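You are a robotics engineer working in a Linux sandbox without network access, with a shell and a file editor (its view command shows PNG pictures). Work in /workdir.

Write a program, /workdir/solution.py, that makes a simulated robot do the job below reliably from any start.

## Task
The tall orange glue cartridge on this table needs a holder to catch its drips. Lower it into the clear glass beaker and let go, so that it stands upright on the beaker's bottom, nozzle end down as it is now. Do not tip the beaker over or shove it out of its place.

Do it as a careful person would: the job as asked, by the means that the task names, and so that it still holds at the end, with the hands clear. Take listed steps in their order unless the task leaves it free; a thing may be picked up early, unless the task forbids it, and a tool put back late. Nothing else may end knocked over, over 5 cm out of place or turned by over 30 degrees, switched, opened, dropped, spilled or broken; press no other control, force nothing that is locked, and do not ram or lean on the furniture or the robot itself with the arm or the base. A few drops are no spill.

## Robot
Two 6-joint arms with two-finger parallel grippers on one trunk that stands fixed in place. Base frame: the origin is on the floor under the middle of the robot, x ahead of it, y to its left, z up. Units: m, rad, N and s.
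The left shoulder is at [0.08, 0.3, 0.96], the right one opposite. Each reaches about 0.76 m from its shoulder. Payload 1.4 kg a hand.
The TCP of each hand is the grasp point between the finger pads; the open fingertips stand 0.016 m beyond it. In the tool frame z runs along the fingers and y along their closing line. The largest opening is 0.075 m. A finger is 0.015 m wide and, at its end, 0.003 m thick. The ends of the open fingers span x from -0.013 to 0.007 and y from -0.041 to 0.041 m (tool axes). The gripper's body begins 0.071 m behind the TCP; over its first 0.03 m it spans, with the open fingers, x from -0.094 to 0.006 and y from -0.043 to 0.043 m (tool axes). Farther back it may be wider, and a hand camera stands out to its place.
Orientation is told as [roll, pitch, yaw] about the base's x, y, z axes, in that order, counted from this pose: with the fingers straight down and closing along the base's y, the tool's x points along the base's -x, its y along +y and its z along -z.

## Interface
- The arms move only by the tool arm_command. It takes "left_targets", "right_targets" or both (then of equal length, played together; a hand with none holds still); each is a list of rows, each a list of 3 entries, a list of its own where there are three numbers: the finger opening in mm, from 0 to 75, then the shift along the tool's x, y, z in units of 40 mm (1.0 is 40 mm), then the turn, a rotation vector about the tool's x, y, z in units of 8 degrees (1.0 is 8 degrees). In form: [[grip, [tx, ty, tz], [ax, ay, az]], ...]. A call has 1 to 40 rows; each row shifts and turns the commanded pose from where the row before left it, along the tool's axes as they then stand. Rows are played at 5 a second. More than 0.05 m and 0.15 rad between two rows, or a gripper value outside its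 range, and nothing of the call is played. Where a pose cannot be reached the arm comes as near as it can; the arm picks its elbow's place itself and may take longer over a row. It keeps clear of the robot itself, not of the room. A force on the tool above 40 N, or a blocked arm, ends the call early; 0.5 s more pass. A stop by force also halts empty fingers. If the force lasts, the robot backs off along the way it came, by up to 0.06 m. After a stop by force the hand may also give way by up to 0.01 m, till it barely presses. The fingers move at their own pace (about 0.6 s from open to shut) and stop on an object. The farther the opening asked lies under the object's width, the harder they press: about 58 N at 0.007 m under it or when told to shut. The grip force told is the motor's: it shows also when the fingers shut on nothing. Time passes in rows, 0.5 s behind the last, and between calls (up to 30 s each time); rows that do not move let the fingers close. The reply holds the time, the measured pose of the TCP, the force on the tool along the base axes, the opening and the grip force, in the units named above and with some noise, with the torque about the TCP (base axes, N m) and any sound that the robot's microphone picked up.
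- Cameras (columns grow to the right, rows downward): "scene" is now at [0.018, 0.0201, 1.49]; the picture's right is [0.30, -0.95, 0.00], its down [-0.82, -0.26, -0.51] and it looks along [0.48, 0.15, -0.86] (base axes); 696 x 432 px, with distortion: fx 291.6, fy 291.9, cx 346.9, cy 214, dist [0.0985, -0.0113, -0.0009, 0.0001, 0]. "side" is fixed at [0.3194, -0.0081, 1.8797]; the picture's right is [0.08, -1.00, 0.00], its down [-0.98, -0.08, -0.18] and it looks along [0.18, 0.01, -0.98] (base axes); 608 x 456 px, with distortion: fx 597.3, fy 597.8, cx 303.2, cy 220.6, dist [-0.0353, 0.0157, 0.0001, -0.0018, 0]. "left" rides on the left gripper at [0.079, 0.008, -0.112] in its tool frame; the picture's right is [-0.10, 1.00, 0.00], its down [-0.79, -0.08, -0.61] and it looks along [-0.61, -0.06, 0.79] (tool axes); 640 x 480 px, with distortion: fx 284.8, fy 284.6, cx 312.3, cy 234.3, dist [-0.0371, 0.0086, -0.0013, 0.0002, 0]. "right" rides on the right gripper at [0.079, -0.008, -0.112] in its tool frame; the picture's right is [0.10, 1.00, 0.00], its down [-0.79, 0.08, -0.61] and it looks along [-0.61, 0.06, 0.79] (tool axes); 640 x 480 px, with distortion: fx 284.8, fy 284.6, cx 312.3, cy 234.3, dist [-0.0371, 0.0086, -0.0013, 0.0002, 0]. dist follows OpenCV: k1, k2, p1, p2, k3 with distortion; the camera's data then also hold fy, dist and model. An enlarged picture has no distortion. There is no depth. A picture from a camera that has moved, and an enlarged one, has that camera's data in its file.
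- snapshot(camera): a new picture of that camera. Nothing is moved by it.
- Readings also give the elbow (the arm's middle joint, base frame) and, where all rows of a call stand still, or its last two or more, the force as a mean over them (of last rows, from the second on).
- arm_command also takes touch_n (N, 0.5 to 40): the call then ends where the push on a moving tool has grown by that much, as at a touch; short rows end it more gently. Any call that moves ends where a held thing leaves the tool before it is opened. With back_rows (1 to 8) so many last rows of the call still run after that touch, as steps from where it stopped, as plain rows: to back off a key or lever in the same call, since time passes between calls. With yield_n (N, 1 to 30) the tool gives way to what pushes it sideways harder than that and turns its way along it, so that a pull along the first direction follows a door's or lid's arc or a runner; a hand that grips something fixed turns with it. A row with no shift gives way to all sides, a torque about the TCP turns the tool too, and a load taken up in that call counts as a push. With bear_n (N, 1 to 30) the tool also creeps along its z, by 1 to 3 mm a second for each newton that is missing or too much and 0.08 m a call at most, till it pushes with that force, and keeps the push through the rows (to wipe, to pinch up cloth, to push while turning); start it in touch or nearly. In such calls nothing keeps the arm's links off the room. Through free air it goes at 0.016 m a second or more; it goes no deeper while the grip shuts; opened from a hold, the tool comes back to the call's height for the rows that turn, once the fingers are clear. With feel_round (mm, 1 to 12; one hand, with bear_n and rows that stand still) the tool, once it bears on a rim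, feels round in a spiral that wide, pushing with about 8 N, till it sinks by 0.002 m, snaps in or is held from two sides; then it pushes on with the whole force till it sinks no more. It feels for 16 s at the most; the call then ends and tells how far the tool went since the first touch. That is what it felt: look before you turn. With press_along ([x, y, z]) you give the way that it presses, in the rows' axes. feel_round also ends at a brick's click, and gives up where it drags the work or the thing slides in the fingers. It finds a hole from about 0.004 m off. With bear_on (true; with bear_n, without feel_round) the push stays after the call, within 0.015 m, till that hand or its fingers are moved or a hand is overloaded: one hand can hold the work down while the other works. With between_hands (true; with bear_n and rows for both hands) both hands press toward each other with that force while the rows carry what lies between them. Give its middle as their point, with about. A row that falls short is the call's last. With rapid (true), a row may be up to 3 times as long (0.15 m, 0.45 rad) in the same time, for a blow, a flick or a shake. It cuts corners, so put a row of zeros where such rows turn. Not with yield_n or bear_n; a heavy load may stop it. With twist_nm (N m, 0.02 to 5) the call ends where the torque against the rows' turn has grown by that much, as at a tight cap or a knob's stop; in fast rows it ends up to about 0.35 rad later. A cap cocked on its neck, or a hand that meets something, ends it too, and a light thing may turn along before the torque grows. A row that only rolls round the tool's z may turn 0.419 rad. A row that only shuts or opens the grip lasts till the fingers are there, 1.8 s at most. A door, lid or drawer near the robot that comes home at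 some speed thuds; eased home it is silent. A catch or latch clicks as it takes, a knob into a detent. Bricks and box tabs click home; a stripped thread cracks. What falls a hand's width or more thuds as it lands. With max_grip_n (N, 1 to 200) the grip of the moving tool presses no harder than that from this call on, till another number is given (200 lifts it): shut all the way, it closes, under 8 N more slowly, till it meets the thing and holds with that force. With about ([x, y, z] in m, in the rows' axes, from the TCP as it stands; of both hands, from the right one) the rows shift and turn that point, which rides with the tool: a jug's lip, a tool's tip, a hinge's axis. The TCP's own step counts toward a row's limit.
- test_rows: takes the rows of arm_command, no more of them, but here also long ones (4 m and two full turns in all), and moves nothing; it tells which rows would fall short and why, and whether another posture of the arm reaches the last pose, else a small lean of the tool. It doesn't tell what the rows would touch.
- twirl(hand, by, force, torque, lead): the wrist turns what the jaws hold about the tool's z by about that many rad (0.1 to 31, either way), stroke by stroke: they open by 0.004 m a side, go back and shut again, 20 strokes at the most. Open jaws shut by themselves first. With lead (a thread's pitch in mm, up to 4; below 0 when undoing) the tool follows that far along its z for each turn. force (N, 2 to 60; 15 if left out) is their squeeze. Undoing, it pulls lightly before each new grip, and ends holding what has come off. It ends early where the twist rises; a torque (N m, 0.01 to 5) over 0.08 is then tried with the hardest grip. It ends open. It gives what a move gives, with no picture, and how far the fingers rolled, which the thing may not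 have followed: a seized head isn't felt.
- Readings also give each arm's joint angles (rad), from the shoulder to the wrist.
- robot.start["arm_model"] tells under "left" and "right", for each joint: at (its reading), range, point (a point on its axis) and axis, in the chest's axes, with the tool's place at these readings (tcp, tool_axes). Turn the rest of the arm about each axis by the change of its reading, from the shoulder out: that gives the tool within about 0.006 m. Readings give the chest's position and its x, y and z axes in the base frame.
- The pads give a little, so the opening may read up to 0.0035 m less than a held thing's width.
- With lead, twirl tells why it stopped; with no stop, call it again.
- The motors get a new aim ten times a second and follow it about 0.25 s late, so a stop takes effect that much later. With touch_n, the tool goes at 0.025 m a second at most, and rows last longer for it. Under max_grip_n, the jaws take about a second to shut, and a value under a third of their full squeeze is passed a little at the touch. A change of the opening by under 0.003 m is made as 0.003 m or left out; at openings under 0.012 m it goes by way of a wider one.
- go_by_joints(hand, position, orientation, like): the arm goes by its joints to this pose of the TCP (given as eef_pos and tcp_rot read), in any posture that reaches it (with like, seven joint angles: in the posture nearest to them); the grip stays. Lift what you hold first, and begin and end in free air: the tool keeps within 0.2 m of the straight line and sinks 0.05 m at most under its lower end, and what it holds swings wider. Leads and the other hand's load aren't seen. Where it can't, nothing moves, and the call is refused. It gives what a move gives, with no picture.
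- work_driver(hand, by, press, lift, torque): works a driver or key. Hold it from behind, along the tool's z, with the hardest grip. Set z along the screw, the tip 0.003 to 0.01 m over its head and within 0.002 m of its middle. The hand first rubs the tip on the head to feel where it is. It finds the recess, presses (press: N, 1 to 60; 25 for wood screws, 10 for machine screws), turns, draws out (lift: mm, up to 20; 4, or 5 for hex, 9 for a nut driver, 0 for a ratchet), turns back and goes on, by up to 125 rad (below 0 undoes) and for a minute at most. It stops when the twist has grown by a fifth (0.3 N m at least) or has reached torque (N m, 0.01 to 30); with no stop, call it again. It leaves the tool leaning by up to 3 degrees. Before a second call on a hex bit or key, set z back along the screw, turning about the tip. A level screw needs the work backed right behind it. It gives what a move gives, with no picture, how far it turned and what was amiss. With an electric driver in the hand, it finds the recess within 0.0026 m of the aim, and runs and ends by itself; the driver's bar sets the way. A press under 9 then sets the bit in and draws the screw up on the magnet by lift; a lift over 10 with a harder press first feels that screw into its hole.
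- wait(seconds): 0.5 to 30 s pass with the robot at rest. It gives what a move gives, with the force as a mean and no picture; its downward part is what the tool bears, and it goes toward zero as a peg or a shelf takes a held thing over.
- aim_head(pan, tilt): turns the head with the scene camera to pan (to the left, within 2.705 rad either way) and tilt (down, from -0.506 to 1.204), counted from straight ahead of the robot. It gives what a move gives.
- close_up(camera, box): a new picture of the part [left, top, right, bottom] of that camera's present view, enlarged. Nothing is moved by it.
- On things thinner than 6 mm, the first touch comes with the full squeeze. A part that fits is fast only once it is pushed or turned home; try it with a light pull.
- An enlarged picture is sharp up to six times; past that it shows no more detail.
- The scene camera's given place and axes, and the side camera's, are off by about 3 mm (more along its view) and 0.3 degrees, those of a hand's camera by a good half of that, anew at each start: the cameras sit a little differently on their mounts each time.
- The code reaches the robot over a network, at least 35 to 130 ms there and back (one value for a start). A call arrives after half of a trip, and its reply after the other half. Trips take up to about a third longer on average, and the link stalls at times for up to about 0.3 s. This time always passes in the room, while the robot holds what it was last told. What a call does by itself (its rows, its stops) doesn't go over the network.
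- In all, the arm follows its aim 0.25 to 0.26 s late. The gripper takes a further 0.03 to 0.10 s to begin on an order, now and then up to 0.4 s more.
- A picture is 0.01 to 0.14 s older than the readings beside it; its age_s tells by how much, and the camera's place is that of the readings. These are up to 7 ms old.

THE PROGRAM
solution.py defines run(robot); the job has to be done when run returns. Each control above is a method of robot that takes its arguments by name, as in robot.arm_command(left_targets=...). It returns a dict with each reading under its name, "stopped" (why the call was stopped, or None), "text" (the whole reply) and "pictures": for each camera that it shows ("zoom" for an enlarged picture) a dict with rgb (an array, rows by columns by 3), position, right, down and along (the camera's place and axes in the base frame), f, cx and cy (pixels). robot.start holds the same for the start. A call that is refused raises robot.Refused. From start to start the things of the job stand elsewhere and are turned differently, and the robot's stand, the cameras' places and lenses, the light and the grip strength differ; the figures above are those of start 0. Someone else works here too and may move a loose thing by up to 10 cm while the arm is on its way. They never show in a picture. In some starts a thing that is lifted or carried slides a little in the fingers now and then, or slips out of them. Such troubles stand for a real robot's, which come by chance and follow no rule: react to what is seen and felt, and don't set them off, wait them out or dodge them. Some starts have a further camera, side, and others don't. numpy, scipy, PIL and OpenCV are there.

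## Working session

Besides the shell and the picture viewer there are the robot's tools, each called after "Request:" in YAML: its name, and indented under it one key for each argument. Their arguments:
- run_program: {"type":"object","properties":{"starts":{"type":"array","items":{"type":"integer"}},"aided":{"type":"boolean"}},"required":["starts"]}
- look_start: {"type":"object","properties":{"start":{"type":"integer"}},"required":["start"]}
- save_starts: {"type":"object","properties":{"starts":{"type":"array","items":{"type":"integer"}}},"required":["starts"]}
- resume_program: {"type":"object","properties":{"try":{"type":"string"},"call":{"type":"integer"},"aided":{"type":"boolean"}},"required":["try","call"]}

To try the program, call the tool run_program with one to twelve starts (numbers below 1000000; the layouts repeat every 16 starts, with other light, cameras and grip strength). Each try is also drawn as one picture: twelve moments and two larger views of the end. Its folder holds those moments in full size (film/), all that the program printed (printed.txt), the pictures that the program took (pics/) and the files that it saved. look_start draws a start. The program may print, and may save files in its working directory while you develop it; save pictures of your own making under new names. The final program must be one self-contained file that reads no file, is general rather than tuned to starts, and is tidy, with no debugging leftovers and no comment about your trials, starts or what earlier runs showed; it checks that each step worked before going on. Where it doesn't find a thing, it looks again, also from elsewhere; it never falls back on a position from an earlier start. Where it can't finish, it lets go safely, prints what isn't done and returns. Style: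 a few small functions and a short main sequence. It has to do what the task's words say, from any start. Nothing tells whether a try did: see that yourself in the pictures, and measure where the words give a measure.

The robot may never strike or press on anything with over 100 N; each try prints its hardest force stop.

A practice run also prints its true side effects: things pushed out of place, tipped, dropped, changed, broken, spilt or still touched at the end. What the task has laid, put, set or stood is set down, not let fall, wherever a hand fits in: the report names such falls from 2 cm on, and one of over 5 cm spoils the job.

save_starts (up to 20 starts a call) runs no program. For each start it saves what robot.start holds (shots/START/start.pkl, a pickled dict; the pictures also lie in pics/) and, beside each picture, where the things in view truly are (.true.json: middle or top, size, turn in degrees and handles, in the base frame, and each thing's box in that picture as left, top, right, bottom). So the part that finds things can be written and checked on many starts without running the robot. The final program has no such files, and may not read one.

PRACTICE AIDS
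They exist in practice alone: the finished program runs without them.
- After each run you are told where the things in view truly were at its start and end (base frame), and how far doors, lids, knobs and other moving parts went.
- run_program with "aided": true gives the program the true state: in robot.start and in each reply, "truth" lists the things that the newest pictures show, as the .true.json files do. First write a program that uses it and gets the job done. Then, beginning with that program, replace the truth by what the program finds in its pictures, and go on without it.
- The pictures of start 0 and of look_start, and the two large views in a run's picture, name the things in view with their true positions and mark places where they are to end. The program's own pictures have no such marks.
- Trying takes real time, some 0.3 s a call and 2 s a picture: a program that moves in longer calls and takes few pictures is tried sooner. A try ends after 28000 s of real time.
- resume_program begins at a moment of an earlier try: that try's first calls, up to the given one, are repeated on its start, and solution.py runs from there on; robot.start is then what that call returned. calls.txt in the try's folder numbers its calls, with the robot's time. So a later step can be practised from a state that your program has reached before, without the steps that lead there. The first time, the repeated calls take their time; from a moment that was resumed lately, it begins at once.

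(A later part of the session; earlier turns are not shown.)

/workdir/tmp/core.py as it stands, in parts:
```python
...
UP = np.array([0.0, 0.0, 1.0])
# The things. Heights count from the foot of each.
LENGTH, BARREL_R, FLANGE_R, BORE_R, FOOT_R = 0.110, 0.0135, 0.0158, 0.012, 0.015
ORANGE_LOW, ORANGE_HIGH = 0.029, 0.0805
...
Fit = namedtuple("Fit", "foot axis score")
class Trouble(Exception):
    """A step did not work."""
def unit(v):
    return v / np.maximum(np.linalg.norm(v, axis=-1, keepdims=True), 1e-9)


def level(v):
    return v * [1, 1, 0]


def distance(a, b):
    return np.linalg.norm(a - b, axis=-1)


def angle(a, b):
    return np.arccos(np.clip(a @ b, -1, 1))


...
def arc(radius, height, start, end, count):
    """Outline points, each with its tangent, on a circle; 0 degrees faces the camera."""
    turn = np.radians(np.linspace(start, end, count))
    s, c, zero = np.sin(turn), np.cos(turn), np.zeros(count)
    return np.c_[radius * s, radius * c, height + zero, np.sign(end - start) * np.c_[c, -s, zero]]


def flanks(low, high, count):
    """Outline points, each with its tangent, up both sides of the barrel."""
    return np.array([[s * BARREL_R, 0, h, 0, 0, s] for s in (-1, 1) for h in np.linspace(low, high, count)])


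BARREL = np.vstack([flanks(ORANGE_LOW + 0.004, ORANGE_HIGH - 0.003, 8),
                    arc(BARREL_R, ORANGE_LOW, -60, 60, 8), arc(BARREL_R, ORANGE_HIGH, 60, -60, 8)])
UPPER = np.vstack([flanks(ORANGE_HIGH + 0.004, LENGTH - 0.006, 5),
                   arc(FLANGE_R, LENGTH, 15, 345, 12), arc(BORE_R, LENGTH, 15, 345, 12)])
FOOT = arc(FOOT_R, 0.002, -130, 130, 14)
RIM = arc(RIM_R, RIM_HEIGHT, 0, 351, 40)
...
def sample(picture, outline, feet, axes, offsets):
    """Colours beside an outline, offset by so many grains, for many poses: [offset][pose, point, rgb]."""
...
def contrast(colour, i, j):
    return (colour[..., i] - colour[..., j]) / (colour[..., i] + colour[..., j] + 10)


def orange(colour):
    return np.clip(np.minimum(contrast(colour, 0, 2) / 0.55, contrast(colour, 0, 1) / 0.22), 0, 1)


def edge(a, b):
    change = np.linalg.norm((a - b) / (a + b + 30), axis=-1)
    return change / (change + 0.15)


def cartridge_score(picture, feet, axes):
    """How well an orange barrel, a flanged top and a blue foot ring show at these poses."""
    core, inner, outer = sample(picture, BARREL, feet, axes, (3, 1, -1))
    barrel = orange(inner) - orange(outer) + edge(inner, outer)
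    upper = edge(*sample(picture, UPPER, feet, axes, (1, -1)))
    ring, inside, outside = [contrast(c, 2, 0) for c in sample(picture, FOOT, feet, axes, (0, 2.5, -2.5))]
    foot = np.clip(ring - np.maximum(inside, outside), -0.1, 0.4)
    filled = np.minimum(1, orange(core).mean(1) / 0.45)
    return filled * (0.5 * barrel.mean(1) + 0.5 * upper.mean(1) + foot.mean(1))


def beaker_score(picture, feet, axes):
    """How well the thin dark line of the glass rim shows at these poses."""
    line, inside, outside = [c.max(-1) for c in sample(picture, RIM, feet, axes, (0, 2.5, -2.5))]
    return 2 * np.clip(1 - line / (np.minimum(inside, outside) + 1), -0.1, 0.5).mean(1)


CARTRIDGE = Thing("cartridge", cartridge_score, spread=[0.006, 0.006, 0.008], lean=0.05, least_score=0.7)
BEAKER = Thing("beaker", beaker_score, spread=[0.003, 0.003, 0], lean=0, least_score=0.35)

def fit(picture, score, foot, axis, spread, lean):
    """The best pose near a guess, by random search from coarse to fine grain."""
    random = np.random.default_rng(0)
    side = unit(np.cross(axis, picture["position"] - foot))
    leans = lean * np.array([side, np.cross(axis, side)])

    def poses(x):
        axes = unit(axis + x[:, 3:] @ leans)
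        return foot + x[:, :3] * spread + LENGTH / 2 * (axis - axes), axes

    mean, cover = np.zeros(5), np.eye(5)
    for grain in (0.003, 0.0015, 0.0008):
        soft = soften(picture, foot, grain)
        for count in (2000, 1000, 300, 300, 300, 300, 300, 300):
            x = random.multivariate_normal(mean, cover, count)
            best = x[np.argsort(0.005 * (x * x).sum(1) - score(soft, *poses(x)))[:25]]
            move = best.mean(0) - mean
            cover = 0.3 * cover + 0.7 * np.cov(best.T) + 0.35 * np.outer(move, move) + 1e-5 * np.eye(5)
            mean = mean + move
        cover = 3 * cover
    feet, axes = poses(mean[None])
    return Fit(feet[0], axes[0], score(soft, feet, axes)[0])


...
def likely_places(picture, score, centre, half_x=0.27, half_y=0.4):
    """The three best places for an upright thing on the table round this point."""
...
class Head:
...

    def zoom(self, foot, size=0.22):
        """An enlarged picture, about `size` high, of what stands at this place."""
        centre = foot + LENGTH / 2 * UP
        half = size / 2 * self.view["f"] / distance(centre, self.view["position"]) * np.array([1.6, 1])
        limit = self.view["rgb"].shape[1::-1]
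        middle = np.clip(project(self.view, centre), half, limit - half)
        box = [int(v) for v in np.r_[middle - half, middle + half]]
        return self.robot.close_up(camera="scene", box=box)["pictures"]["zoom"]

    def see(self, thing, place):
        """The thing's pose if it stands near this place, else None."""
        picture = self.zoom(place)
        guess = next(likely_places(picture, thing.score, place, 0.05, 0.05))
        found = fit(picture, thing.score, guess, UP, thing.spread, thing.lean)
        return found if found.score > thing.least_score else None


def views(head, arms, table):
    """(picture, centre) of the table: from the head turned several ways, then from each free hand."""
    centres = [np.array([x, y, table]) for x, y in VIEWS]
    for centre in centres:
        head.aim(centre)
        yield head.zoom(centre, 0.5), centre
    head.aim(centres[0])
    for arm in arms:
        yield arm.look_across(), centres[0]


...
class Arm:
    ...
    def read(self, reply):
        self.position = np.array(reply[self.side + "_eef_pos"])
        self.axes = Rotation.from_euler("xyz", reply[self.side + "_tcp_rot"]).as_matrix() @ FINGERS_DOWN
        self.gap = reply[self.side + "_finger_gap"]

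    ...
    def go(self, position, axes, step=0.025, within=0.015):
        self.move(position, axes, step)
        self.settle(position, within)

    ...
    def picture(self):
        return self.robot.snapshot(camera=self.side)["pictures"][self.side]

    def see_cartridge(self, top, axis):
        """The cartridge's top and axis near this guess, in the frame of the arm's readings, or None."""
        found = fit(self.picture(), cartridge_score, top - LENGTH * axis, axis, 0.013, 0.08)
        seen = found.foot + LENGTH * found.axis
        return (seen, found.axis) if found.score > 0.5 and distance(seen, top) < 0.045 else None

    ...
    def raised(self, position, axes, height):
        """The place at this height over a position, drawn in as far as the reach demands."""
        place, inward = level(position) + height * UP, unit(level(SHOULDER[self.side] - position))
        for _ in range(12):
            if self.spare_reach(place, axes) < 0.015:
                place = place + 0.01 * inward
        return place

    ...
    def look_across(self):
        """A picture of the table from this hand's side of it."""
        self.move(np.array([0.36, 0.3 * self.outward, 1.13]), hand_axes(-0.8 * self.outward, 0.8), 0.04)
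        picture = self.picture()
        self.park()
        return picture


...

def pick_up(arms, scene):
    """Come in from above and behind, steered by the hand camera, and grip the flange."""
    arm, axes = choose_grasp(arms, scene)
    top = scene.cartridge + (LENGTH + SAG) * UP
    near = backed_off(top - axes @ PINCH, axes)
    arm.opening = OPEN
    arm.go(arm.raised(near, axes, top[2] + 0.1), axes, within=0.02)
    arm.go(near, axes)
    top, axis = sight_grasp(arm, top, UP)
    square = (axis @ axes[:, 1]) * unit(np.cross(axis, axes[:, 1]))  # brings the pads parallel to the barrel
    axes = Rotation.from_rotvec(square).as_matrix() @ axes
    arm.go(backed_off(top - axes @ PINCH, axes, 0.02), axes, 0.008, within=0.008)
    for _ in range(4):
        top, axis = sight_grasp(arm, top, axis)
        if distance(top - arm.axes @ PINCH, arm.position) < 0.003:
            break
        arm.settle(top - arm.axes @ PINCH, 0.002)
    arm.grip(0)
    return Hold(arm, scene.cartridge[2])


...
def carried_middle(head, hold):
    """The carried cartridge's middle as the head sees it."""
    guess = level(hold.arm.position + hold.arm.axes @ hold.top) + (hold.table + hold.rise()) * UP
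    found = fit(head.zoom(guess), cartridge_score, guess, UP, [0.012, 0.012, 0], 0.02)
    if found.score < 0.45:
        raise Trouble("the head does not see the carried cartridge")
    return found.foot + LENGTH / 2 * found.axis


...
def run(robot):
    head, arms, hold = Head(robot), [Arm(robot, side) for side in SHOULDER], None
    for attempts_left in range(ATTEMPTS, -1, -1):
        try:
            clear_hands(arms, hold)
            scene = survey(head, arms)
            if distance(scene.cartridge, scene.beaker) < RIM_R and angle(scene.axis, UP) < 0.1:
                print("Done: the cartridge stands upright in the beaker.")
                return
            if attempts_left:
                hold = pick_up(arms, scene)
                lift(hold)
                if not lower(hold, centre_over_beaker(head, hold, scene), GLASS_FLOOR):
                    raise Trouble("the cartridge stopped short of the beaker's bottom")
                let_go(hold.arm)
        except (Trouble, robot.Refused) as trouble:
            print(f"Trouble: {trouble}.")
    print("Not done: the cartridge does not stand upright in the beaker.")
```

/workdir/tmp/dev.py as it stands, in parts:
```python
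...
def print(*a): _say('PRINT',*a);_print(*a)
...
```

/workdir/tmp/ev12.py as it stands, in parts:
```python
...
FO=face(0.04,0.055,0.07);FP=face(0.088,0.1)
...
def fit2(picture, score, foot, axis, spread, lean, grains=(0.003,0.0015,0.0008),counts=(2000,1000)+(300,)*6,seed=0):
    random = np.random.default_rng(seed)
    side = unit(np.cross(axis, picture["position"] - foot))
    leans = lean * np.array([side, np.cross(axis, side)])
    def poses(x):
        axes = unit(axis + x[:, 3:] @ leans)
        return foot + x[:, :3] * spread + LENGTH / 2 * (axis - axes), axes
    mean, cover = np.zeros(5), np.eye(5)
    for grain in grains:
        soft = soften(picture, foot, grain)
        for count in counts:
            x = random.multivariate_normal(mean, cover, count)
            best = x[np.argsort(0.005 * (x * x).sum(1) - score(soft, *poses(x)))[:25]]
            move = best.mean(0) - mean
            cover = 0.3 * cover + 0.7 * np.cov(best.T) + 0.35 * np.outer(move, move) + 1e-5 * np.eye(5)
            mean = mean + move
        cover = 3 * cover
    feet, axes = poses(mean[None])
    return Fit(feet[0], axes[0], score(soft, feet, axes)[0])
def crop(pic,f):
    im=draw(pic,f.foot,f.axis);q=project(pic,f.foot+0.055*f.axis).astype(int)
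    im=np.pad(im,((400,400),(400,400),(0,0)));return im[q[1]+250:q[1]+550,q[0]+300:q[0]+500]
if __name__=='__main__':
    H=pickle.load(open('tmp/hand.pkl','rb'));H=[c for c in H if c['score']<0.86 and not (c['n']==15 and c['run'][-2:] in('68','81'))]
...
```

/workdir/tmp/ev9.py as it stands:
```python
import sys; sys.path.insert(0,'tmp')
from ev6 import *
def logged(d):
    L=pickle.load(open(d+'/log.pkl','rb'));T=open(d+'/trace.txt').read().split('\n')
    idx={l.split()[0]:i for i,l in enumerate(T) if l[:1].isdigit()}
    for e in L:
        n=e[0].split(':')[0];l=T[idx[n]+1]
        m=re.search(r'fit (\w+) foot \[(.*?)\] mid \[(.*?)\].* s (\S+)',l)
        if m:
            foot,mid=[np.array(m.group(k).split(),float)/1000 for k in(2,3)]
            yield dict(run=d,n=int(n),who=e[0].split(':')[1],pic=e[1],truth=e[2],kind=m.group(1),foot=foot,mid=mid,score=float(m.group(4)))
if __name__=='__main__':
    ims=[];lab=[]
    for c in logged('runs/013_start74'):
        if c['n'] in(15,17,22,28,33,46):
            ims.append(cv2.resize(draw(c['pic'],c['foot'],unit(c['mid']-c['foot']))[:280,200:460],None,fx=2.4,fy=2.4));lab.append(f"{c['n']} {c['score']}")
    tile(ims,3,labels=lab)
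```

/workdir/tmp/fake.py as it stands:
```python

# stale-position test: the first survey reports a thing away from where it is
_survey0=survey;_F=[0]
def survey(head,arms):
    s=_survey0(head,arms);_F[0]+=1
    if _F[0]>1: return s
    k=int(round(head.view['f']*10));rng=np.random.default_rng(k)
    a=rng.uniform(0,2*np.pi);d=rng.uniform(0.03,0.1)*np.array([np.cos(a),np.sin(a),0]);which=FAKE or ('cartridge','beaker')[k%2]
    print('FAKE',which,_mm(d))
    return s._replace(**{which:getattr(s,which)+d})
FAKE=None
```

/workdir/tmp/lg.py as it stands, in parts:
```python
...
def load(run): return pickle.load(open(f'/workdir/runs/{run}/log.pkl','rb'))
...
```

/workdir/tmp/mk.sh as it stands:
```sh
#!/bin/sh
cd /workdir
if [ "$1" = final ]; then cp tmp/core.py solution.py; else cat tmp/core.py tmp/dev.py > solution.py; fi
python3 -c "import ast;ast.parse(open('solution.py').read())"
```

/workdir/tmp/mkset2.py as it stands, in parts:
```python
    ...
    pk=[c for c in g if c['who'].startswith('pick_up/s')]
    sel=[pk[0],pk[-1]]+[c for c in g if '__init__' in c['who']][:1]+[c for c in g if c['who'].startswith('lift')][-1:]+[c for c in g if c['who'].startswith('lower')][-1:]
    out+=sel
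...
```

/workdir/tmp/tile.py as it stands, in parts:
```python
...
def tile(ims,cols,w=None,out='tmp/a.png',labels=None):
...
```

View /workdir/tmp/a.png

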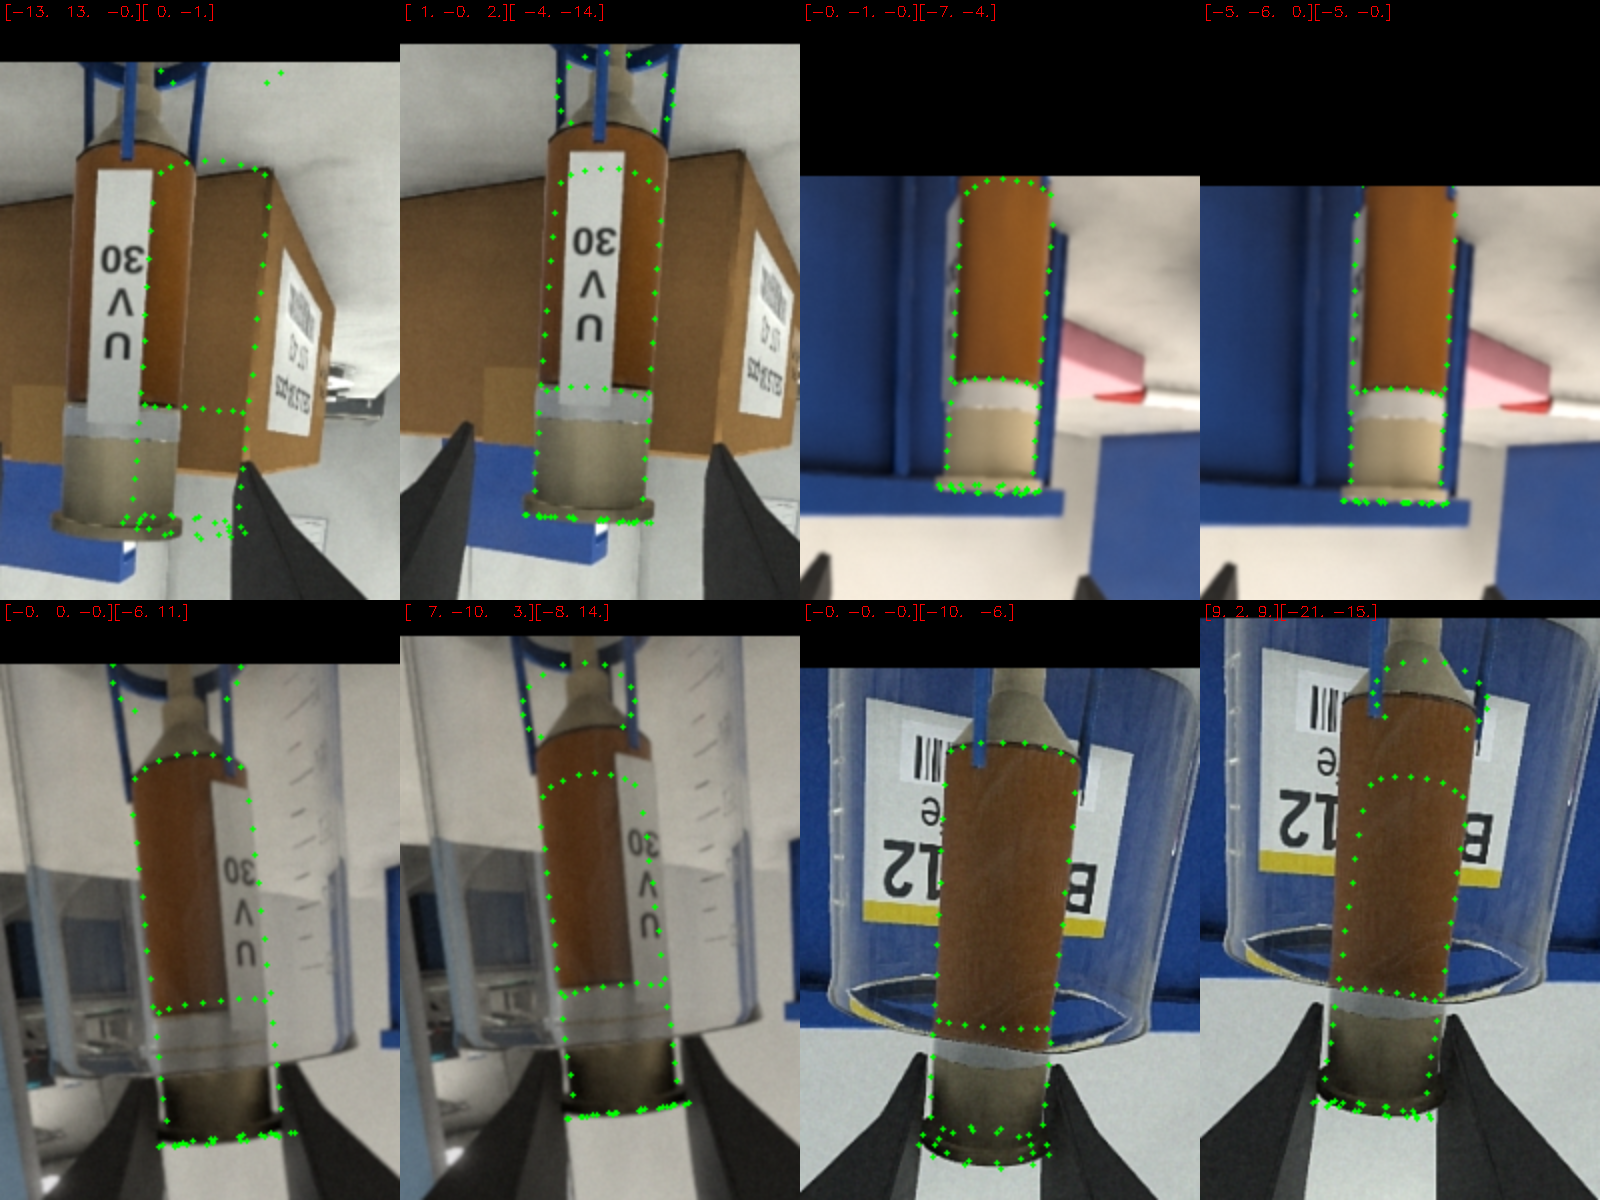

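```bash
cd /workdir && cat > tmp/ev15.py <<'EOF'
import sys,time,itertools; sys.path.insert(0,'tmp')
from ev12 import *
NECK=flanks(ORANGE_HIGH + 0.004, LENGTH - 0.006, 5)
NEAR,FAR=arc(FLANGE_R,LENGTH,-70,70,8),arc(FLANGE_R,LENGTH,110,250,8)
TOPS=np.vstack([NECK,NEAR,FAR])
def mk3(wb=.5,wn=.3,wt=.2,wf=1):
  def score(picture, feet, axes):
    inner, outer = sample(picture, BARREL, feet, axes, (1, -1))
    barrel = (orange(inner) - orange(outer) + edge(inner, outer)).mean(1)
    neck,near,far=[edge(*sample(picture, p, feet, axes, (1, -1))).mean(1) for p in (NECK,NEAR,FAR)]
    top=np.where(((picture['position']-feet)*axes).sum(1)>LENGTH,far,near)
    ring, inside, outside = [contrast(c, 2, 0) for c in sample(picture, FOOT, feet, axes, (0, 2.5, -2.5))]
    foot = np.clip(ring - np.maximum(inside, outside), -0.1, 0.4).mean(1)
    glue, plastic = [orange(*sample(picture, part, feet, axes, [0])).mean(1) for part in (FO, FP)]
    coloured = np.clip(glue / 0.35, 0, 1) * np.clip(1.5 - 2 * plastic, 0, 1)
    return coloured * (wb * barrel + wn*neck+wt*top + wf*foot)
  return score
def held():
    for d in sorted(glob.glob('runs/01[23]_*')):
        C=[c for c in logged(d) if 'dist' in c['pic'] and c['kind']=='cart']
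        i=max(k for k,c in enumerate(C) if '__init__' in c['who'])
        yield d,C[i+1:]
def cam(c,f):
    p=c['pic'];R=np.array([p['right'],p['down'],p['along']]);return np.r_[1000*R@(f.foot+LENGTH*f.axis-p['position']),np.degrees(R@f.axis)]
if __name__=='__main__':
  V={'old':cartridge_score,'a':mk3(),'b':mk3(.5,.4,.3),'c':mk3(.6,.25,.15)}
  R={k:[] for k in V}
  for d,C in held():
    for k,s in V.items():
        X=[];sc=[]
        for c in C:
            ax=unit(c['mid']-c['foot']);f=fit2(c['pic'],s,c['foot'],ax,0.013,0.08);X.append(cam(c,f));sc.append(f.score)
        X=np.array(X);D=np.diff(X,axis=0)
        for c,x,s_ in zip(C[1:],D,sc[1:]): R[k].append((d[14:],c['n'],c['who'][:5],np.linalg.norm(x[:3]),np.linalg.norm(x[3:]),s_))
  for k,r in R.items():
    a=np.array([x[3:] for x in r]);print(k,'top',np.percentile(a[:,0],[50,75,90,97,100]).round(1),'axis',np.percentile(a[:,1],[50,75,90,97,100]).round(1),'score',np.percentile(a[:,2],[0,5,50]).round(2))
    print('   ',[(x[0],x[1],x[2],round(x[3]),round(x[4])) for x in r if x[3]>4 or x[4]>4])
EOF
python3 tmp/ev15.py
```

```text
old top [ 0.6  1.4  3.3  7.5 10.2] axis [0.5 1.1 3.  6.5 9.3] score [0.66 0.74 0.96]
    [('53', 35, 'centr', 4, 4), ('53', 43, 'lower', 7, 9), ('56', 29, 'lift/', 4, 4), ('56', 42, 'lower', 2, 5), ('56', 44, 'lower', 2, 6), ('65', 87, 'lower', 6, 2), ('65', 92, 'lower', 8, 5), ('70', 84, 'centr', 4, 0), ('71', 41, 'lift/', 10, 7), ('71', 43, 'centr', 10, 8), ('71', 57, 'lower', 10, 8), ('75', 28, 'lift/', 10, 8), ('75', 39, 'centr', 4, 5)]
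a top [0.6 1.4 2.2 3.5 4.1] axis [0.4 0.9 2.  5.2 8.7] score [0.67 0.8  1.  ]
    [('53', 43, 'lower', 3, 6), ('53', 45, 'lower', 2, 5), ('56', 42, 'lower', 2, 7), ('56', 44, 'lower', 2, 7), ('69', 64, 'lower', 1, 4), ('70', 84, 'centr', 4, 1), ('75', 51, 'lower', 3, 9), ('81', 63, 'lower', 4, 6)]
b top [0.6 1.3 2.2 3.6 4.1] axis [0.4 0.9 1.9 5.1 9.8] score [0.78 0.94 1.15]
    [('53', 45, 'lower', 4, 10), ('55', 40, 'lift/', 4, 2), ('55', 61, 'lower', 4, 3), ('56', 42, 'lower', 2, 6), ('56', 44, 'lower', 2, 7), ('69', 64, 'lower', 1, 4), ('70', 84, 'centr', 4, 1), ('75', 49, 'lower', 3, 9), ('81', 61, 'lower', 3, 4), ('81', 63, 'lower', 4, 6)]
c top [ 0.6  1.6  2.7  4.  36. ] axis [0.4 1.  2.3 6.7 9.9] score [0.68 0.83 1.05]
    [('53', 45, 'lower', 4, 10), ('55', 53, 'lower', 33, 9), ('55', 55, 'lower', 36, 10), ('56', 42, 'lower', 2, 7), ('56', 44, 'lower', 2, 7), ('57', 62, 'lower', 2, 5), ('57', 64, 'lower', 2, 5), ('58', 39, 'lift/', 25, 7), ('70', 84, 'centr', 4, 1), ('81', 63, 'lower', 3, 4)]
```

```bash
cd /workdir && cat > tmp/ev16.py <<'EOF'
import sys; sys.path.insert(0,'tmp')
from ev15 import *
from collections import Counter
H=pickle.load(open('tmp/hard.pkl','rb'))
b=mk3(.5,.4,.3)
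for c in H:
    g=c['gold']
    if c['run'].endswith('74') and c['n']==33: g=Fit(np.array([.514,.134,.865]),UP,0)
    c['gold']=fit2(c['pic'],b,g.foot,g.axis,0.003,0.03,(0.0015,0.0008))
H.sort(key=lambda c:c['gold'].score)
tile([crop(c['pic'],c['gold']) for c in H[:30]],10,labels=[f"{c['run'][14:]} {c['n']} {c['score']} {c['gold'].score:.2f}" for c in H[:30]])
def bench(name,F,n=6,cases=H[:20],sd=0.012):
    rng=np.random.default_rng(0);bad=[];t=time.time();sc=[];fs=[]
    for c in cases:
        g=c['gold'];top=g.foot+LENGTH*g.axis
        for k in range(n):
            ax=unit(g.axis+rng.normal(size=3)*0.04);f=F(c['pic'],top+rng.normal(size=3)*sd-LENGTH*ax,ax)
            e=distance(f.foot+LENGTH*f.axis,top)
            if e>0.006: bad.append(f"{c['run'][14:]}/{c['n']}:{round(e*100)}");fs.append(f.score)
            else: sc.append(f.score)
    print(name,'bad',len(bad),'of',n*len(cases),dict(Counter(bad)),f'true min {min(sc):.2f} false max {max(fs,default=0):.2f} t {(time.time()-t)/n/len(cases):.2f}',flush=True)
if __name__=='__main__':
  for w in((.5,.3,.2),(.5,.4,.3),(.5,.5,.3),(.4,.5,.2)):
    s=mk3(*w)
    bench((w,'orig'),lambda p,f,a:fit2(p,s,f,a,0.013,0.08))
    bench((w,'fine'),lambda p,f,a:fit2(p,s,f,a,0.013,0.08,(0.002,0.0012,0.0008),(3000,1500)+(300,)*6))
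EOF
python3 tmp/ev16.py
```

```text
((0.5, 0.3, 0.2), 'orig') bad 22 of 120 {'74/17:4': 2, '74/33:1': 1, '74/33:2': 4, '74/33:3': 1, '71/64:1': 6, '74/22:2': 1, '74/28:3': 1, '71/41:1': 6} true min 0.61 false max 0.86 t 0.17
((0.5, 0.3, 0.2), 'fine') bad 23 of 120 {'74/17:4': 1, '74/17:5': 1, '74/33:2': 6, '71/64:1': 6, '74/22:2': 1, '74/28:3': 1, '71/41:1': 6, '39/49:4': 1} true min 0.61 false max 0.86 t 0.22
((0.5, 0.4, 0.3), 'orig') bad 23 of 120 {'74/17:4': 2, '74/33:2': 5, '74/33:3': 1, '71/64:1': 6, '74/22:2': 1, '47/15:1': 1, '74/28:3': 1, '71/41:1': 6} true min 0.72 false max 1.01 t 0.17
((0.5, 0.4, 0.3), 'fine') bad 22 of 120 {'74/17:4': 1, '74/17:5': 1, '74/33:2': 6, '71/64:1': 6, '74/22:2': 1, '71/41:1': 6, '39/49:4': 1} true min 0.73 false max 1.01 t 0.22
((0.5, 0.5, 0.3), 'orig') bad 22 of 120 {'74/17:4': 1, '74/17:5': 1, '74/33:2': 6, '71/64:1': 6, '74/22:2': 1, '74/28:4': 1, '71/41:1': 6} true min 0.80 false max 1.09 t 0.17
((0.5, 0.5, 0.3), 'fine') bad 21 of 120 {'74/17:4': 1, '74/17:5': 1, '74/33:2': 5, '71/64:1': 6, '74/22:2': 1, '71/41:1': 6, '39/49:1': 1} true min 0.79 false max 1.09 t 0.23
((0.4, 0.5, 0.2), 'orig') bad 22 of 120 {'74/17:4': 1, '74/17:5': 1, '74/33:1': 2, '74/33:2': 3, '74/33:3': 1, '71/64:1': 6, '74/22:2': 1, '74/28:4': 1, '71/41:1': 6} true min 0.66 false max 0.90 t 0.17
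((0.4, 0.5, 0.2), 'fine') bad 21 of 120 {'74/17:4': 1, '74/17:5': 1, '74/33:2': 5, '71/64:1': 6, '74/22:2': 1, '55/61:4': 1, '71/41:1': 6} true min 0.66 false max 0.90 t 0.23
```

View /workdir/tmp/a.png

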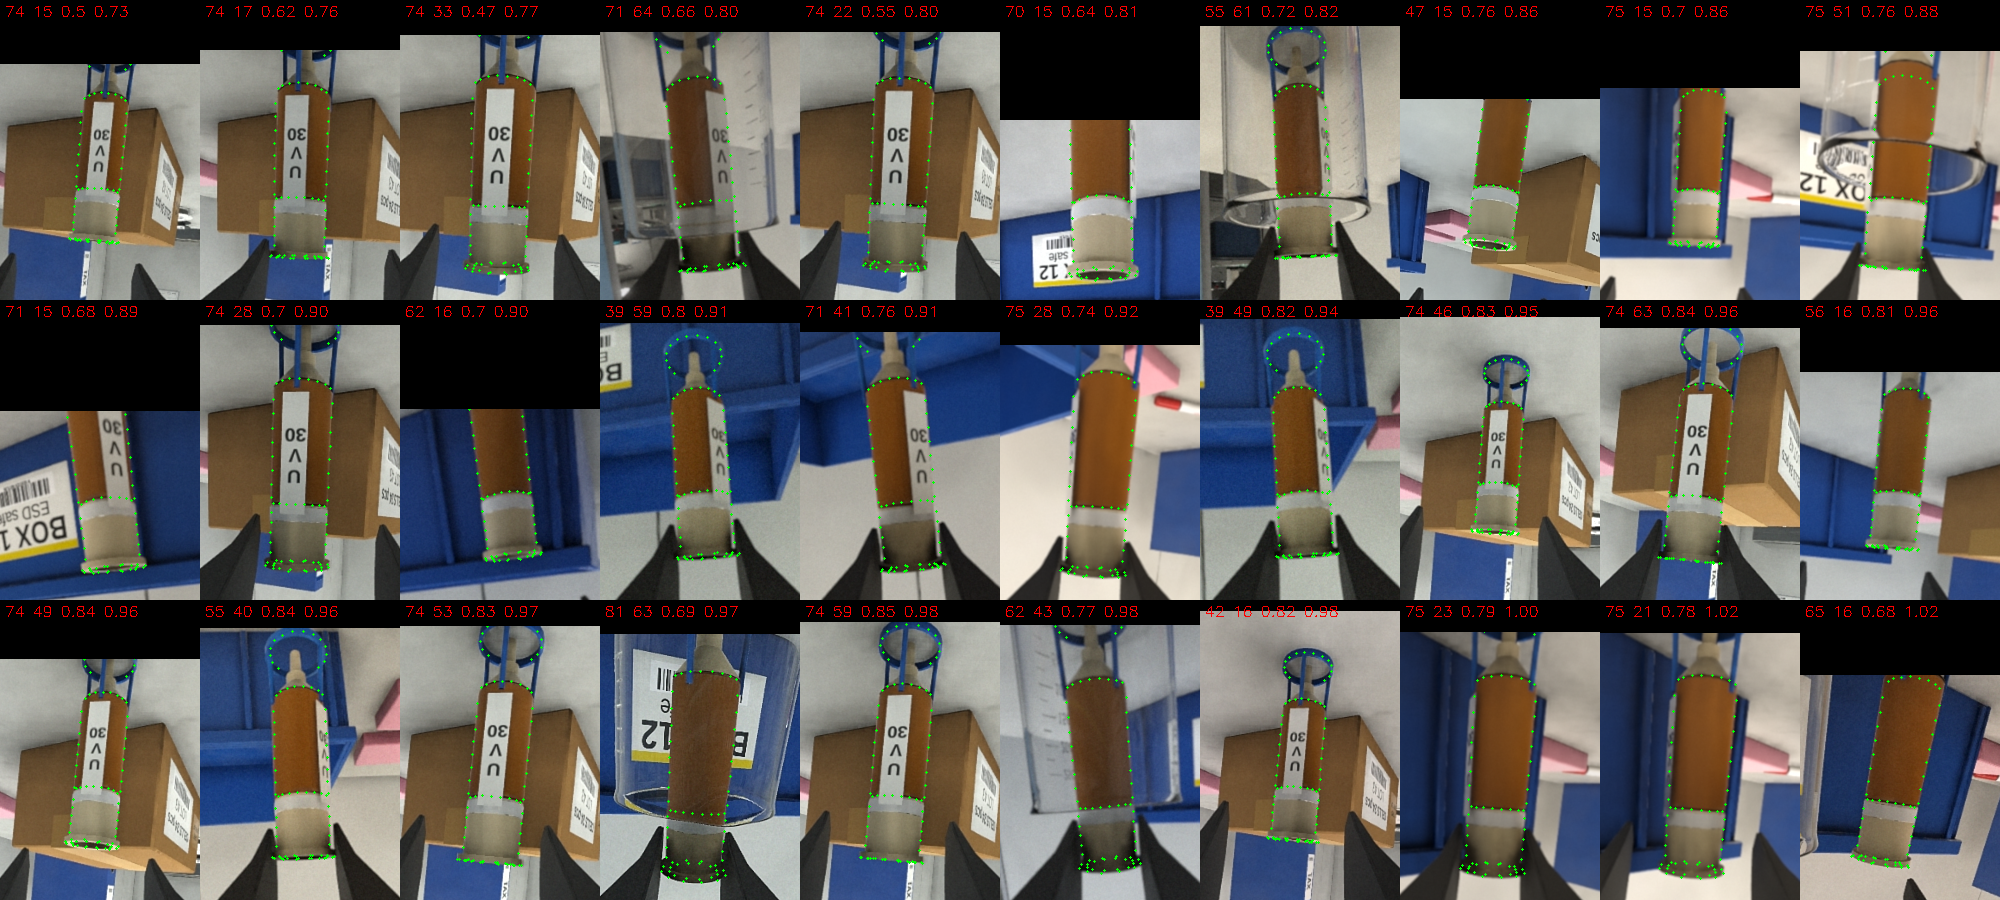

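```bash
cd /workdir && cp tmp/core.py tmp/core_v13.py && python3 - <<'EOF'
s=open('tmp/core.py').read()
def rep(a,b):
    global s
    assert s.count(a)==1,a
    s=s.replace(a,b)
rep('''UPPER = np.vstack([flanks(ORANGE_HIGH + 0.004, LENGTH - 0.006, 5),
                   arc(FLANGE_R, LENGTH, 15, 345, 12), arc(BORE_R, LENGTH, 15, 345, 12)])
''','''NECK = flanks(ORANGE_HIGH + 0.004, LENGTH - 0.006, 5)
FLANGE_NEAR, FLANGE_FAR = arc(FLANGE_R, LENGTH, -70, 70, 8), arc(FLANGE_R, LENGTH, 110, 250, 8)
BARREL_FACE = np.vstack([arc(BARREL_R, height, -55, 55, 6) for height in (0.04, 0.055, 0.07)])
NECK_FACE = np.vstack([arc(BARREL_R, height, -55, 55, 6) for height in (0.088, 0.1)])
''')
rep('''LENGTH, BARREL_R, FLANGE_R, BORE_R, FOOT_R = 0.110, 0.0135, 0.0158, 0.012, 0.015''','''LENGTH, BARREL_R, FLANGE_R, FOOT_R = 0.110, 0.0135, 0.0158, 0.015''')
a=s.index('def cartridge_score');b=s.index('def beaker_score')
s=s[:a]+'''def cartridge_score(picture, feet, axes):
    """How well an orange barrel, a pale neck, its flange and a blue foot ring show at these poses."""
    def beside(outline, *offsets):
        return sample(picture, outline, feet, axes, offsets)

    inner, outer = beside(BARREL, 1, -1)
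    barrel = (orange(inner) - orange(outer) + edge(inner, outer)).mean(1)
    neck, near, far = [edge(*beside(part, 1, -1)).mean(1) for part in (NECK, FLANGE_NEAR, FLANGE_FAR)]
    flange = np.where(((picture["position"] - feet) * axes).sum(1) > LENGTH, far, near)
    ring, inside, outside = [contrast(colour, 2, 0) for colour in beside(FOOT, 0, 2.5, -2.5)]
    foot = np.clip(ring - np.maximum(inside, outside), -0.1, 0.4).mean(1)
    low, high = [orange(*beside(part, 0)).mean(1) for part in (BARREL_FACE, NECK_FACE)]
    coloured = np.clip(low / 0.35, 0, 1) * np.clip(1.5 - 2 * high, 0, 1)
    return coloured * (0.5 * barrel + 0.4 * neck + 0.25 * flange + foot)


'''+s[b:]
rep('''    for grain in (0.003, 0.0015, 0.0008):
''','''    for grain in (min(0.003, 0.4 * np.max(spread)), 0.0015, 0.0008):
''')
rep('''        found = fit(self.picture(), cartridge_score, top - LENGTH * axis, axis, 0.013, 0.08)
''','''        picture = self.picture()
        found = max((fit(picture, cartridge_score, top - LENGTH * axis, axis, spread, 0.08)
                     for spread in (0.004, 0.013)), key=lambda candidate: candidate.score)
''')
rep('spread=[0.003, 0.003, 0]','spread=[0.004, 0.004, 0]')
open('tmp/core.py','w').write(s)
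EOF
cat > tmp/ev17.py <<'EOF'
import sys,time,pickle,glob,re; sys.path.insert(0,'tmp')
from core import *
import core_v13 as old
from collections import Counter
def see(p,f,a): return max((fit(p,cartridge_score,f,a,s,0.08) for s in(0.004,0.013)),key=lambda f:f.score)
def bench(H,n,sd):
    rng=np.random.default_rng(0);bad=[];t=time.time();sc=[];fs=[]
    for c in H:
        g=c['gold'];top=g.foot+LENGTH*g.axis
        for k in range(n):
            ax=unit(g.axis+rng.normal(size=3)*0.04);f=see(c['pic'],top+rng.normal(size=3)*sd-LENGTH*ax,ax)
            e=distance(f.foot+LENGTH*f.axis,top)
            if e>0.006: bad.append(f"{c['run'][14:]}/{c['n']}:{round(e*100)}");fs.append(f.score)
            else: sc.append(f.score)
    print(sd,'bad',len(bad),'of',n*len(H),dict(Counter(bad)),f'true min {min(sc):.2f} false',np.round(fs,2),f't {(time.time()-t)/n/len(H):.2f}',flush=True)
import core;sys.modules['__main__'].Fit=Fit
H=pickle.load(open('tmp/hard.pkl','rb'))
for c in H:
    g=c['gold']
    if c['run'].endswith('74') and c['n']==33: g=Fit(np.array([.514,.134,.865]),UP,0)
    c['gold']=see(c['pic'],g.foot,g.axis)
bench(H,4,0.003);bench([c for c in H if c['n'] in(15,16)],10,0.012)
del H
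S=pickle.load(open('tmp/head.pkl','rb'));G={}
for c in S:
    if c['run'][5:8]<'012' and 'survey' not in c['who']: continue
    t={x['name']:x for x in c['truth']};ct=t.get('glue cartridge');bk=t.get('lab beaker')
    true=ct and distance(np.array(ct['centre']),c['mid'])<0.025 and ct.get('tilt',0)<20
    k='false' if not true else 'carried' if 'carried' in c['who'] else 'inbeaker' if bk and distance(np.array(ct['centre']),np.array(bk['centre']))<0.04 else 'table'
    foot=c['mid']-0.055*UP
    if k=='carried': f=fit(c['pic'],cartridge_score,foot+[.005,.005,0],UP,[.012,.012,0],0.02)
    else:
        place=level(foot)+0.85*UP;f=fit(c['pic'],cartridge_score,next(likely_places(c['pic'],cartridge_score,place,.05,.05)),UP,CARTRIDGE.spread,CARTRIDGE.lean)
    e=1000*(f.foot+0.055*f.axis-ct['centre']) if true else np.zeros(3);e0=1000*(c['mid']-ct['centre']) if true else np.zeros(3)
    G.setdefault(k,[]).append(np.r_[f.score,c['score'],e,e0,np.degrees(angle(f.axis,UP)),np.degrees(angle(unit(c['mid']-c['foot']),UP))])
np.set_printoptions(precision=2,suppress=True,linewidth=150)
for k,v in G.items(): print(k,len(v),'score old | err | olderr | lean oldlean');print(np.percentile(v,[0,10,50,90,100],axis=0))
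EOF
python3 tmp/ev17.py
```

```text
0.003 bad 0 of 152 {} true min 0.69 false [] t 0.35
0.012 bad 1 of 110 {'42/16:4': 1} true min 0.68 false [0.5] t 0.37
table 82 score old | err | olderr | lean oldlean
[[  0.82   0.68 -11.11  -5.83 -25.61 -11.    -6.   -11.     0.02   0.  ]
 [  0.97   1.01  -3.09  -3.43  -7.4   -3.    -3.    -6.9    0.19   0.  ]
 [  1.14   1.16   1.61   0.26  -2.62   2.     1.    -3.     0.46   0.  ]
 [  1.35   1.23   8.26   5.16   1.7    7.     5.     2.     1.5    1.04]
 [  1.45   1.32  18.94   8.68   5.33  14.     9.     5.     2.04   1.47]]
inbeaker 54 score old | err | olderr | lean oldlean
[[  0.71   0.53  -6.91  -6.6  -17.59  -6.    -6.    -9.     0.18   0.  ]
 [  0.83   0.65  -1.9   -3.82 -12.23  -3.    -3.4   -6.     0.46   0.  ]
 [  1.02   1.03   1.42   0.12  -2.77   1.     0.    -3.     0.86   1.04]
 [  1.1    1.08   9.13   4.06   1.66   5.7    4.4    2.     1.35   1.47]
 [  1.17   1.1   12.76   8.32   3.23   9.     8.     4.     1.76   1.5 ]]
false 18 score old | err | olderr | lean oldlean
[[ 0.    0.24  0.    0.    0.    0.    0.    0.    0.    0.  ]
 [ 0.    0.26  0.    0.    0.    0.    0.    0.    0.    0.  ]
 [ 0.02  0.41  0.    0.    0.    0.    0.    0.    0.32  2.08]
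 [ 0.27  0.47  0.    0.    0.    0.    0.    0.    3.38  5.4 ]
 [ 0.47  0.49  0.    0.    0.    0.    0.    0.   16.61  6.34]]
carried 36 score old | err | olderr | lean oldlean
[[  0.65   0.65  -5.55  -5.66 -12.    -6.    -5.   -12.     0.24   0.  ]
 [  0.73   0.69  -4.55  -2.11  -8.    -4.    -2.    -8.     0.4    1.04]
 [  0.97   0.92   3.2   -0.56  -3.     3.    -1.    -3.     1.18   1.04]
 [  1.11   1.06   9.51   4.44   2.    10.     4.5    2.     1.89   2.08]
 [  1.2    1.12  12.73   6.77   3.    13.     6.     3.     6.05   5.19]]
```

```bash
cd /workdir && python3 - <<'EOF'
s=open('tmp/core.py').read()
def rep(a,b):
    global s
    assert s.count(a)==1,a
    s=s.replace(a,b)
rep('''LENGTH, BARREL_R, FLANGE_R, FOOT_R = 0.110, 0.0135, 0.0158, 0.015''','''LENGTH, BARREL_R, FLANGE_R, BORE_R, FOOT_R = 0.110, 0.0135, 0.0158, 0.012, 0.015''')
rep('''BARREL_FACE =''','''BORE = arc(BORE_R, LENGTH, 15, 345, 12)
BARREL_FACE =''')
rep('''    neck, near, far = [edge(*beside(part, 1, -1)).mean(1) for part in (NECK, FLANGE_NEAR, FLANGE_FAR)]
    flange = np.where(((picture["position"] - feet) * axes).sum(1) > LENGTH, far, near)
''','''    neck, near, far, bore = [edge(*beside(part, 1, -1)).mean(1) for part in (NECK, FLANGE_NEAR, FLANGE_FAR, BORE)]
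    above = ((picture["position"] - feet) * axes).sum(1) - LENGTH  # from the side only one edge of the top shows
    top = np.select([above > 0.12, above > 0], [(near + far) / 2 + bore, far], near)
''')
rep('0.25 * flange + foot','0.25 * top + foot')
open('tmp/core.py','w').write(s)
EOF
sed -i 's/^bench(H,4/#bench(H,4/' tmp/ev17.py; python3 tmp/ev17.py
```

```text
table 82 score old | err | olderr | lean oldlean
[[  0.9    0.68 -13.05  -6.08  -8.54 -11.    -6.   -11.     0.05   0.  ]
 [  1.21   1.01  -3.7   -3.36  -5.77  -3.    -3.    -6.9    0.15   0.  ]
 [  1.37   1.16   1.09   0.32  -1.93   2.     1.    -3.     0.36   0.  ]
 [  1.5    1.23   6.67   4.84   1.77   7.     5.     2.     0.63   1.04]
 [  1.59   1.32   9.34   8.75   7.37  14.     9.     5.     0.9    1.47]]
inbeaker 54 score old | err | olderr | lean oldlean
[[ 0.92  0.53 -6.53 -6.56 -8.26 -6.   -6.   -9.    0.18  0.  ]
 [ 1.01  0.65 -2.73 -3.26 -5.65 -3.   -3.4  -6.    0.32  0.  ]
 [ 1.2   1.03  0.83  0.37 -2.3   1.    0.   -3.    0.59  1.04]
 [ 1.28  1.08  3.86  4.21  2.05  5.7   4.4   2.    0.86  1.47]
 [ 1.36  1.1   7.47  8.27  4.38  9.    8.    4.    1.    1.5 ]]
false 18 score old | err | olderr | lean oldlean
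[[0.   0.24 0.   0.   0.   0.   0.   0.   0.   0.  ]
 [0.   0.26 0.   0.   0.   0.   0.   0.   0.   0.  ]
 [0.02 0.41 0.   0.   0.   0.   0.   0.   0.35 2.08]
 [0.32 0.47 0.   0.   0.   0.   0.   0.   2.94 5.4 ]
 [0.36 0.49 0.   0.   0.   0.   0.   0.   8.38 6.34]]
carried 36 score old | err | olderr | lean oldlean
[[  0.72   0.65  -5.84  -5.1  -12.    -6.    -5.   -12.     0.16   0.  ]
 [  0.77   0.69  -4.45  -2.33  -8.    -4.    -2.    -8.     0.53   1.04]
 [  1.01   0.92   3.17  -0.6   -3.     3.    -1.    -3.     1.39   1.04]
 [  1.21   1.06   9.52   4.16   2.    10.     4.5    2.     2.16   2.08]
 [  1.28   1.12  12.71   6.55   3.    13.     6.     3.     5.89   5.19]]
```

```bash
cd /workdir && python3 - <<'EOF'
s=open('tmp/core.py').read()
def rep(a,b):
    global s
    assert s.count(a)==1,a
    s=s.replace(a,b)
rep('lean=0.05, least_score=0.7)','lean=0.05, least_score=0.65)')
rep('found.score > 0.5 and','found.score > 0.55 and')
rep('if found.score < 0.45:','if found.score < 0.5:')
rep('''    def zoom(self, foot, size=0.22):
        """An enlarged picture, about `size` high, of what stands at this place."""
        centre = foot + LENGTH / 2 * UP
        half = size / 2 * self.view["f"]''','''    def zoom(self, foot, within=0.05):
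        """An enlarged picture of what stands within so far of this place."""
        centre = foot + LENGTH / 2 * UP
        half = (within + 0.06) * self.view["f"]''')
rep('''    def see(self, thing, place):
        """The thing's pose if it stands near this place, else None."""
        picture = self.zoom(place)
        guess = next(likely_places(picture, thing.score, place, 0.05, 0.05))
''','''    def see(self, thing, place, within=0.05):
        """The thing's pose if it stands near this place, else None."""
        picture = self.zoom(place, within)
        guess = next(likely_places(picture, thing.score, place, within, within))
''')
rep('head.zoom(centre, 0.5)','head.zoom(centre, 0.19)')
rep('def pick_up(arms, scene):','def pick_up(head, arms, scene):')
rep('hold = pick_up(arms, scene)','hold = pick_up(head, arms, scene)')
rep('''    arm.go(arm.raised(near, axes, top[2] + 0.1), axes, within=0.02)
    arm.go(near, axes)
''','''    for place, within in ((arm.raised(near, axes, top[2] + 0.1), 0.02), (near, 0.015)):
        arm.go(place, axes, within=within)
        beaker = head.see(BEAKER, scene.beaker, 0.11)
        if beaker and distance(beaker.foot, scene.beaker) > 0.015:
            raise Trouble("the beaker has been moved and may be in the hand's way")
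''')
open('tmp/core.py','w').write(s)
EOF
sed -i "s/^FAKE=None/FAKE='beaker'/" tmp/fake.py; sh tmp/mk.sh; cat tmp/fake.py >> solution.py; cat tmp/st.py
```

```text
import sys,glob,re,os
for pat in sys.argv[1:]:
  for d in sorted(glob.glob(f'runs/{pat}_*'),key=lambda d:int(d.split('start')[1])):
    L=open(d+'/trace.txt').read().split('\n');o=[];last='';B=None;tr='';S={};prev=''
    for i,l in enumerate(L):
        m=re.search(r'glu \[(.*?)\] t(\S+)',l)
        if m: tr=m.group(1).split()[2]+'/'+m.group(2)
        m=re.search(r'lab \[(.*?)\]',l)
        if m:
            b=[int(x) for x in m.group(1).split()]
            if B and max(abs(x-y) for x,y in zip(b,B))>2: o.append(f'BEAKER{l.split()[0]}{b}')
            if not B or max(abs(x-y) for x,y in zip(b,B))>2: B=b
        if l[:1].isdigit(): last=l.split()[1]
        m=re.search(r'hold top \[(.*?)\].*rise ?(\S*)',l)
        if m: o.append(f"{last[:4]}({m.group(1).replace(' ',',')}){m.group(2)}"+(f'={tr}' if 'lower' in last else ''))
        if l.startswith('PRINT') and 'Done' not in l: o.append('!'+l[15:60])
        m=re.search(r'fit (\w+).* s (\S+)',l)
        if m: k=m.group(1)[0]+':'+('hand' if 'snapshot' in prev else last.split('/')[-1][:7]);S[k]=min(S.get(k,9),float(m.group(2)))
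        if l[:1].isdigit(): prev=l
    print(d[9:],' '.join(o) if '-v' in os.environ.get('V','') else ' '.join(x for x in o if x[0] in '!B'),'|',*[f'{k}={v}' for k,v in S.items()])
```

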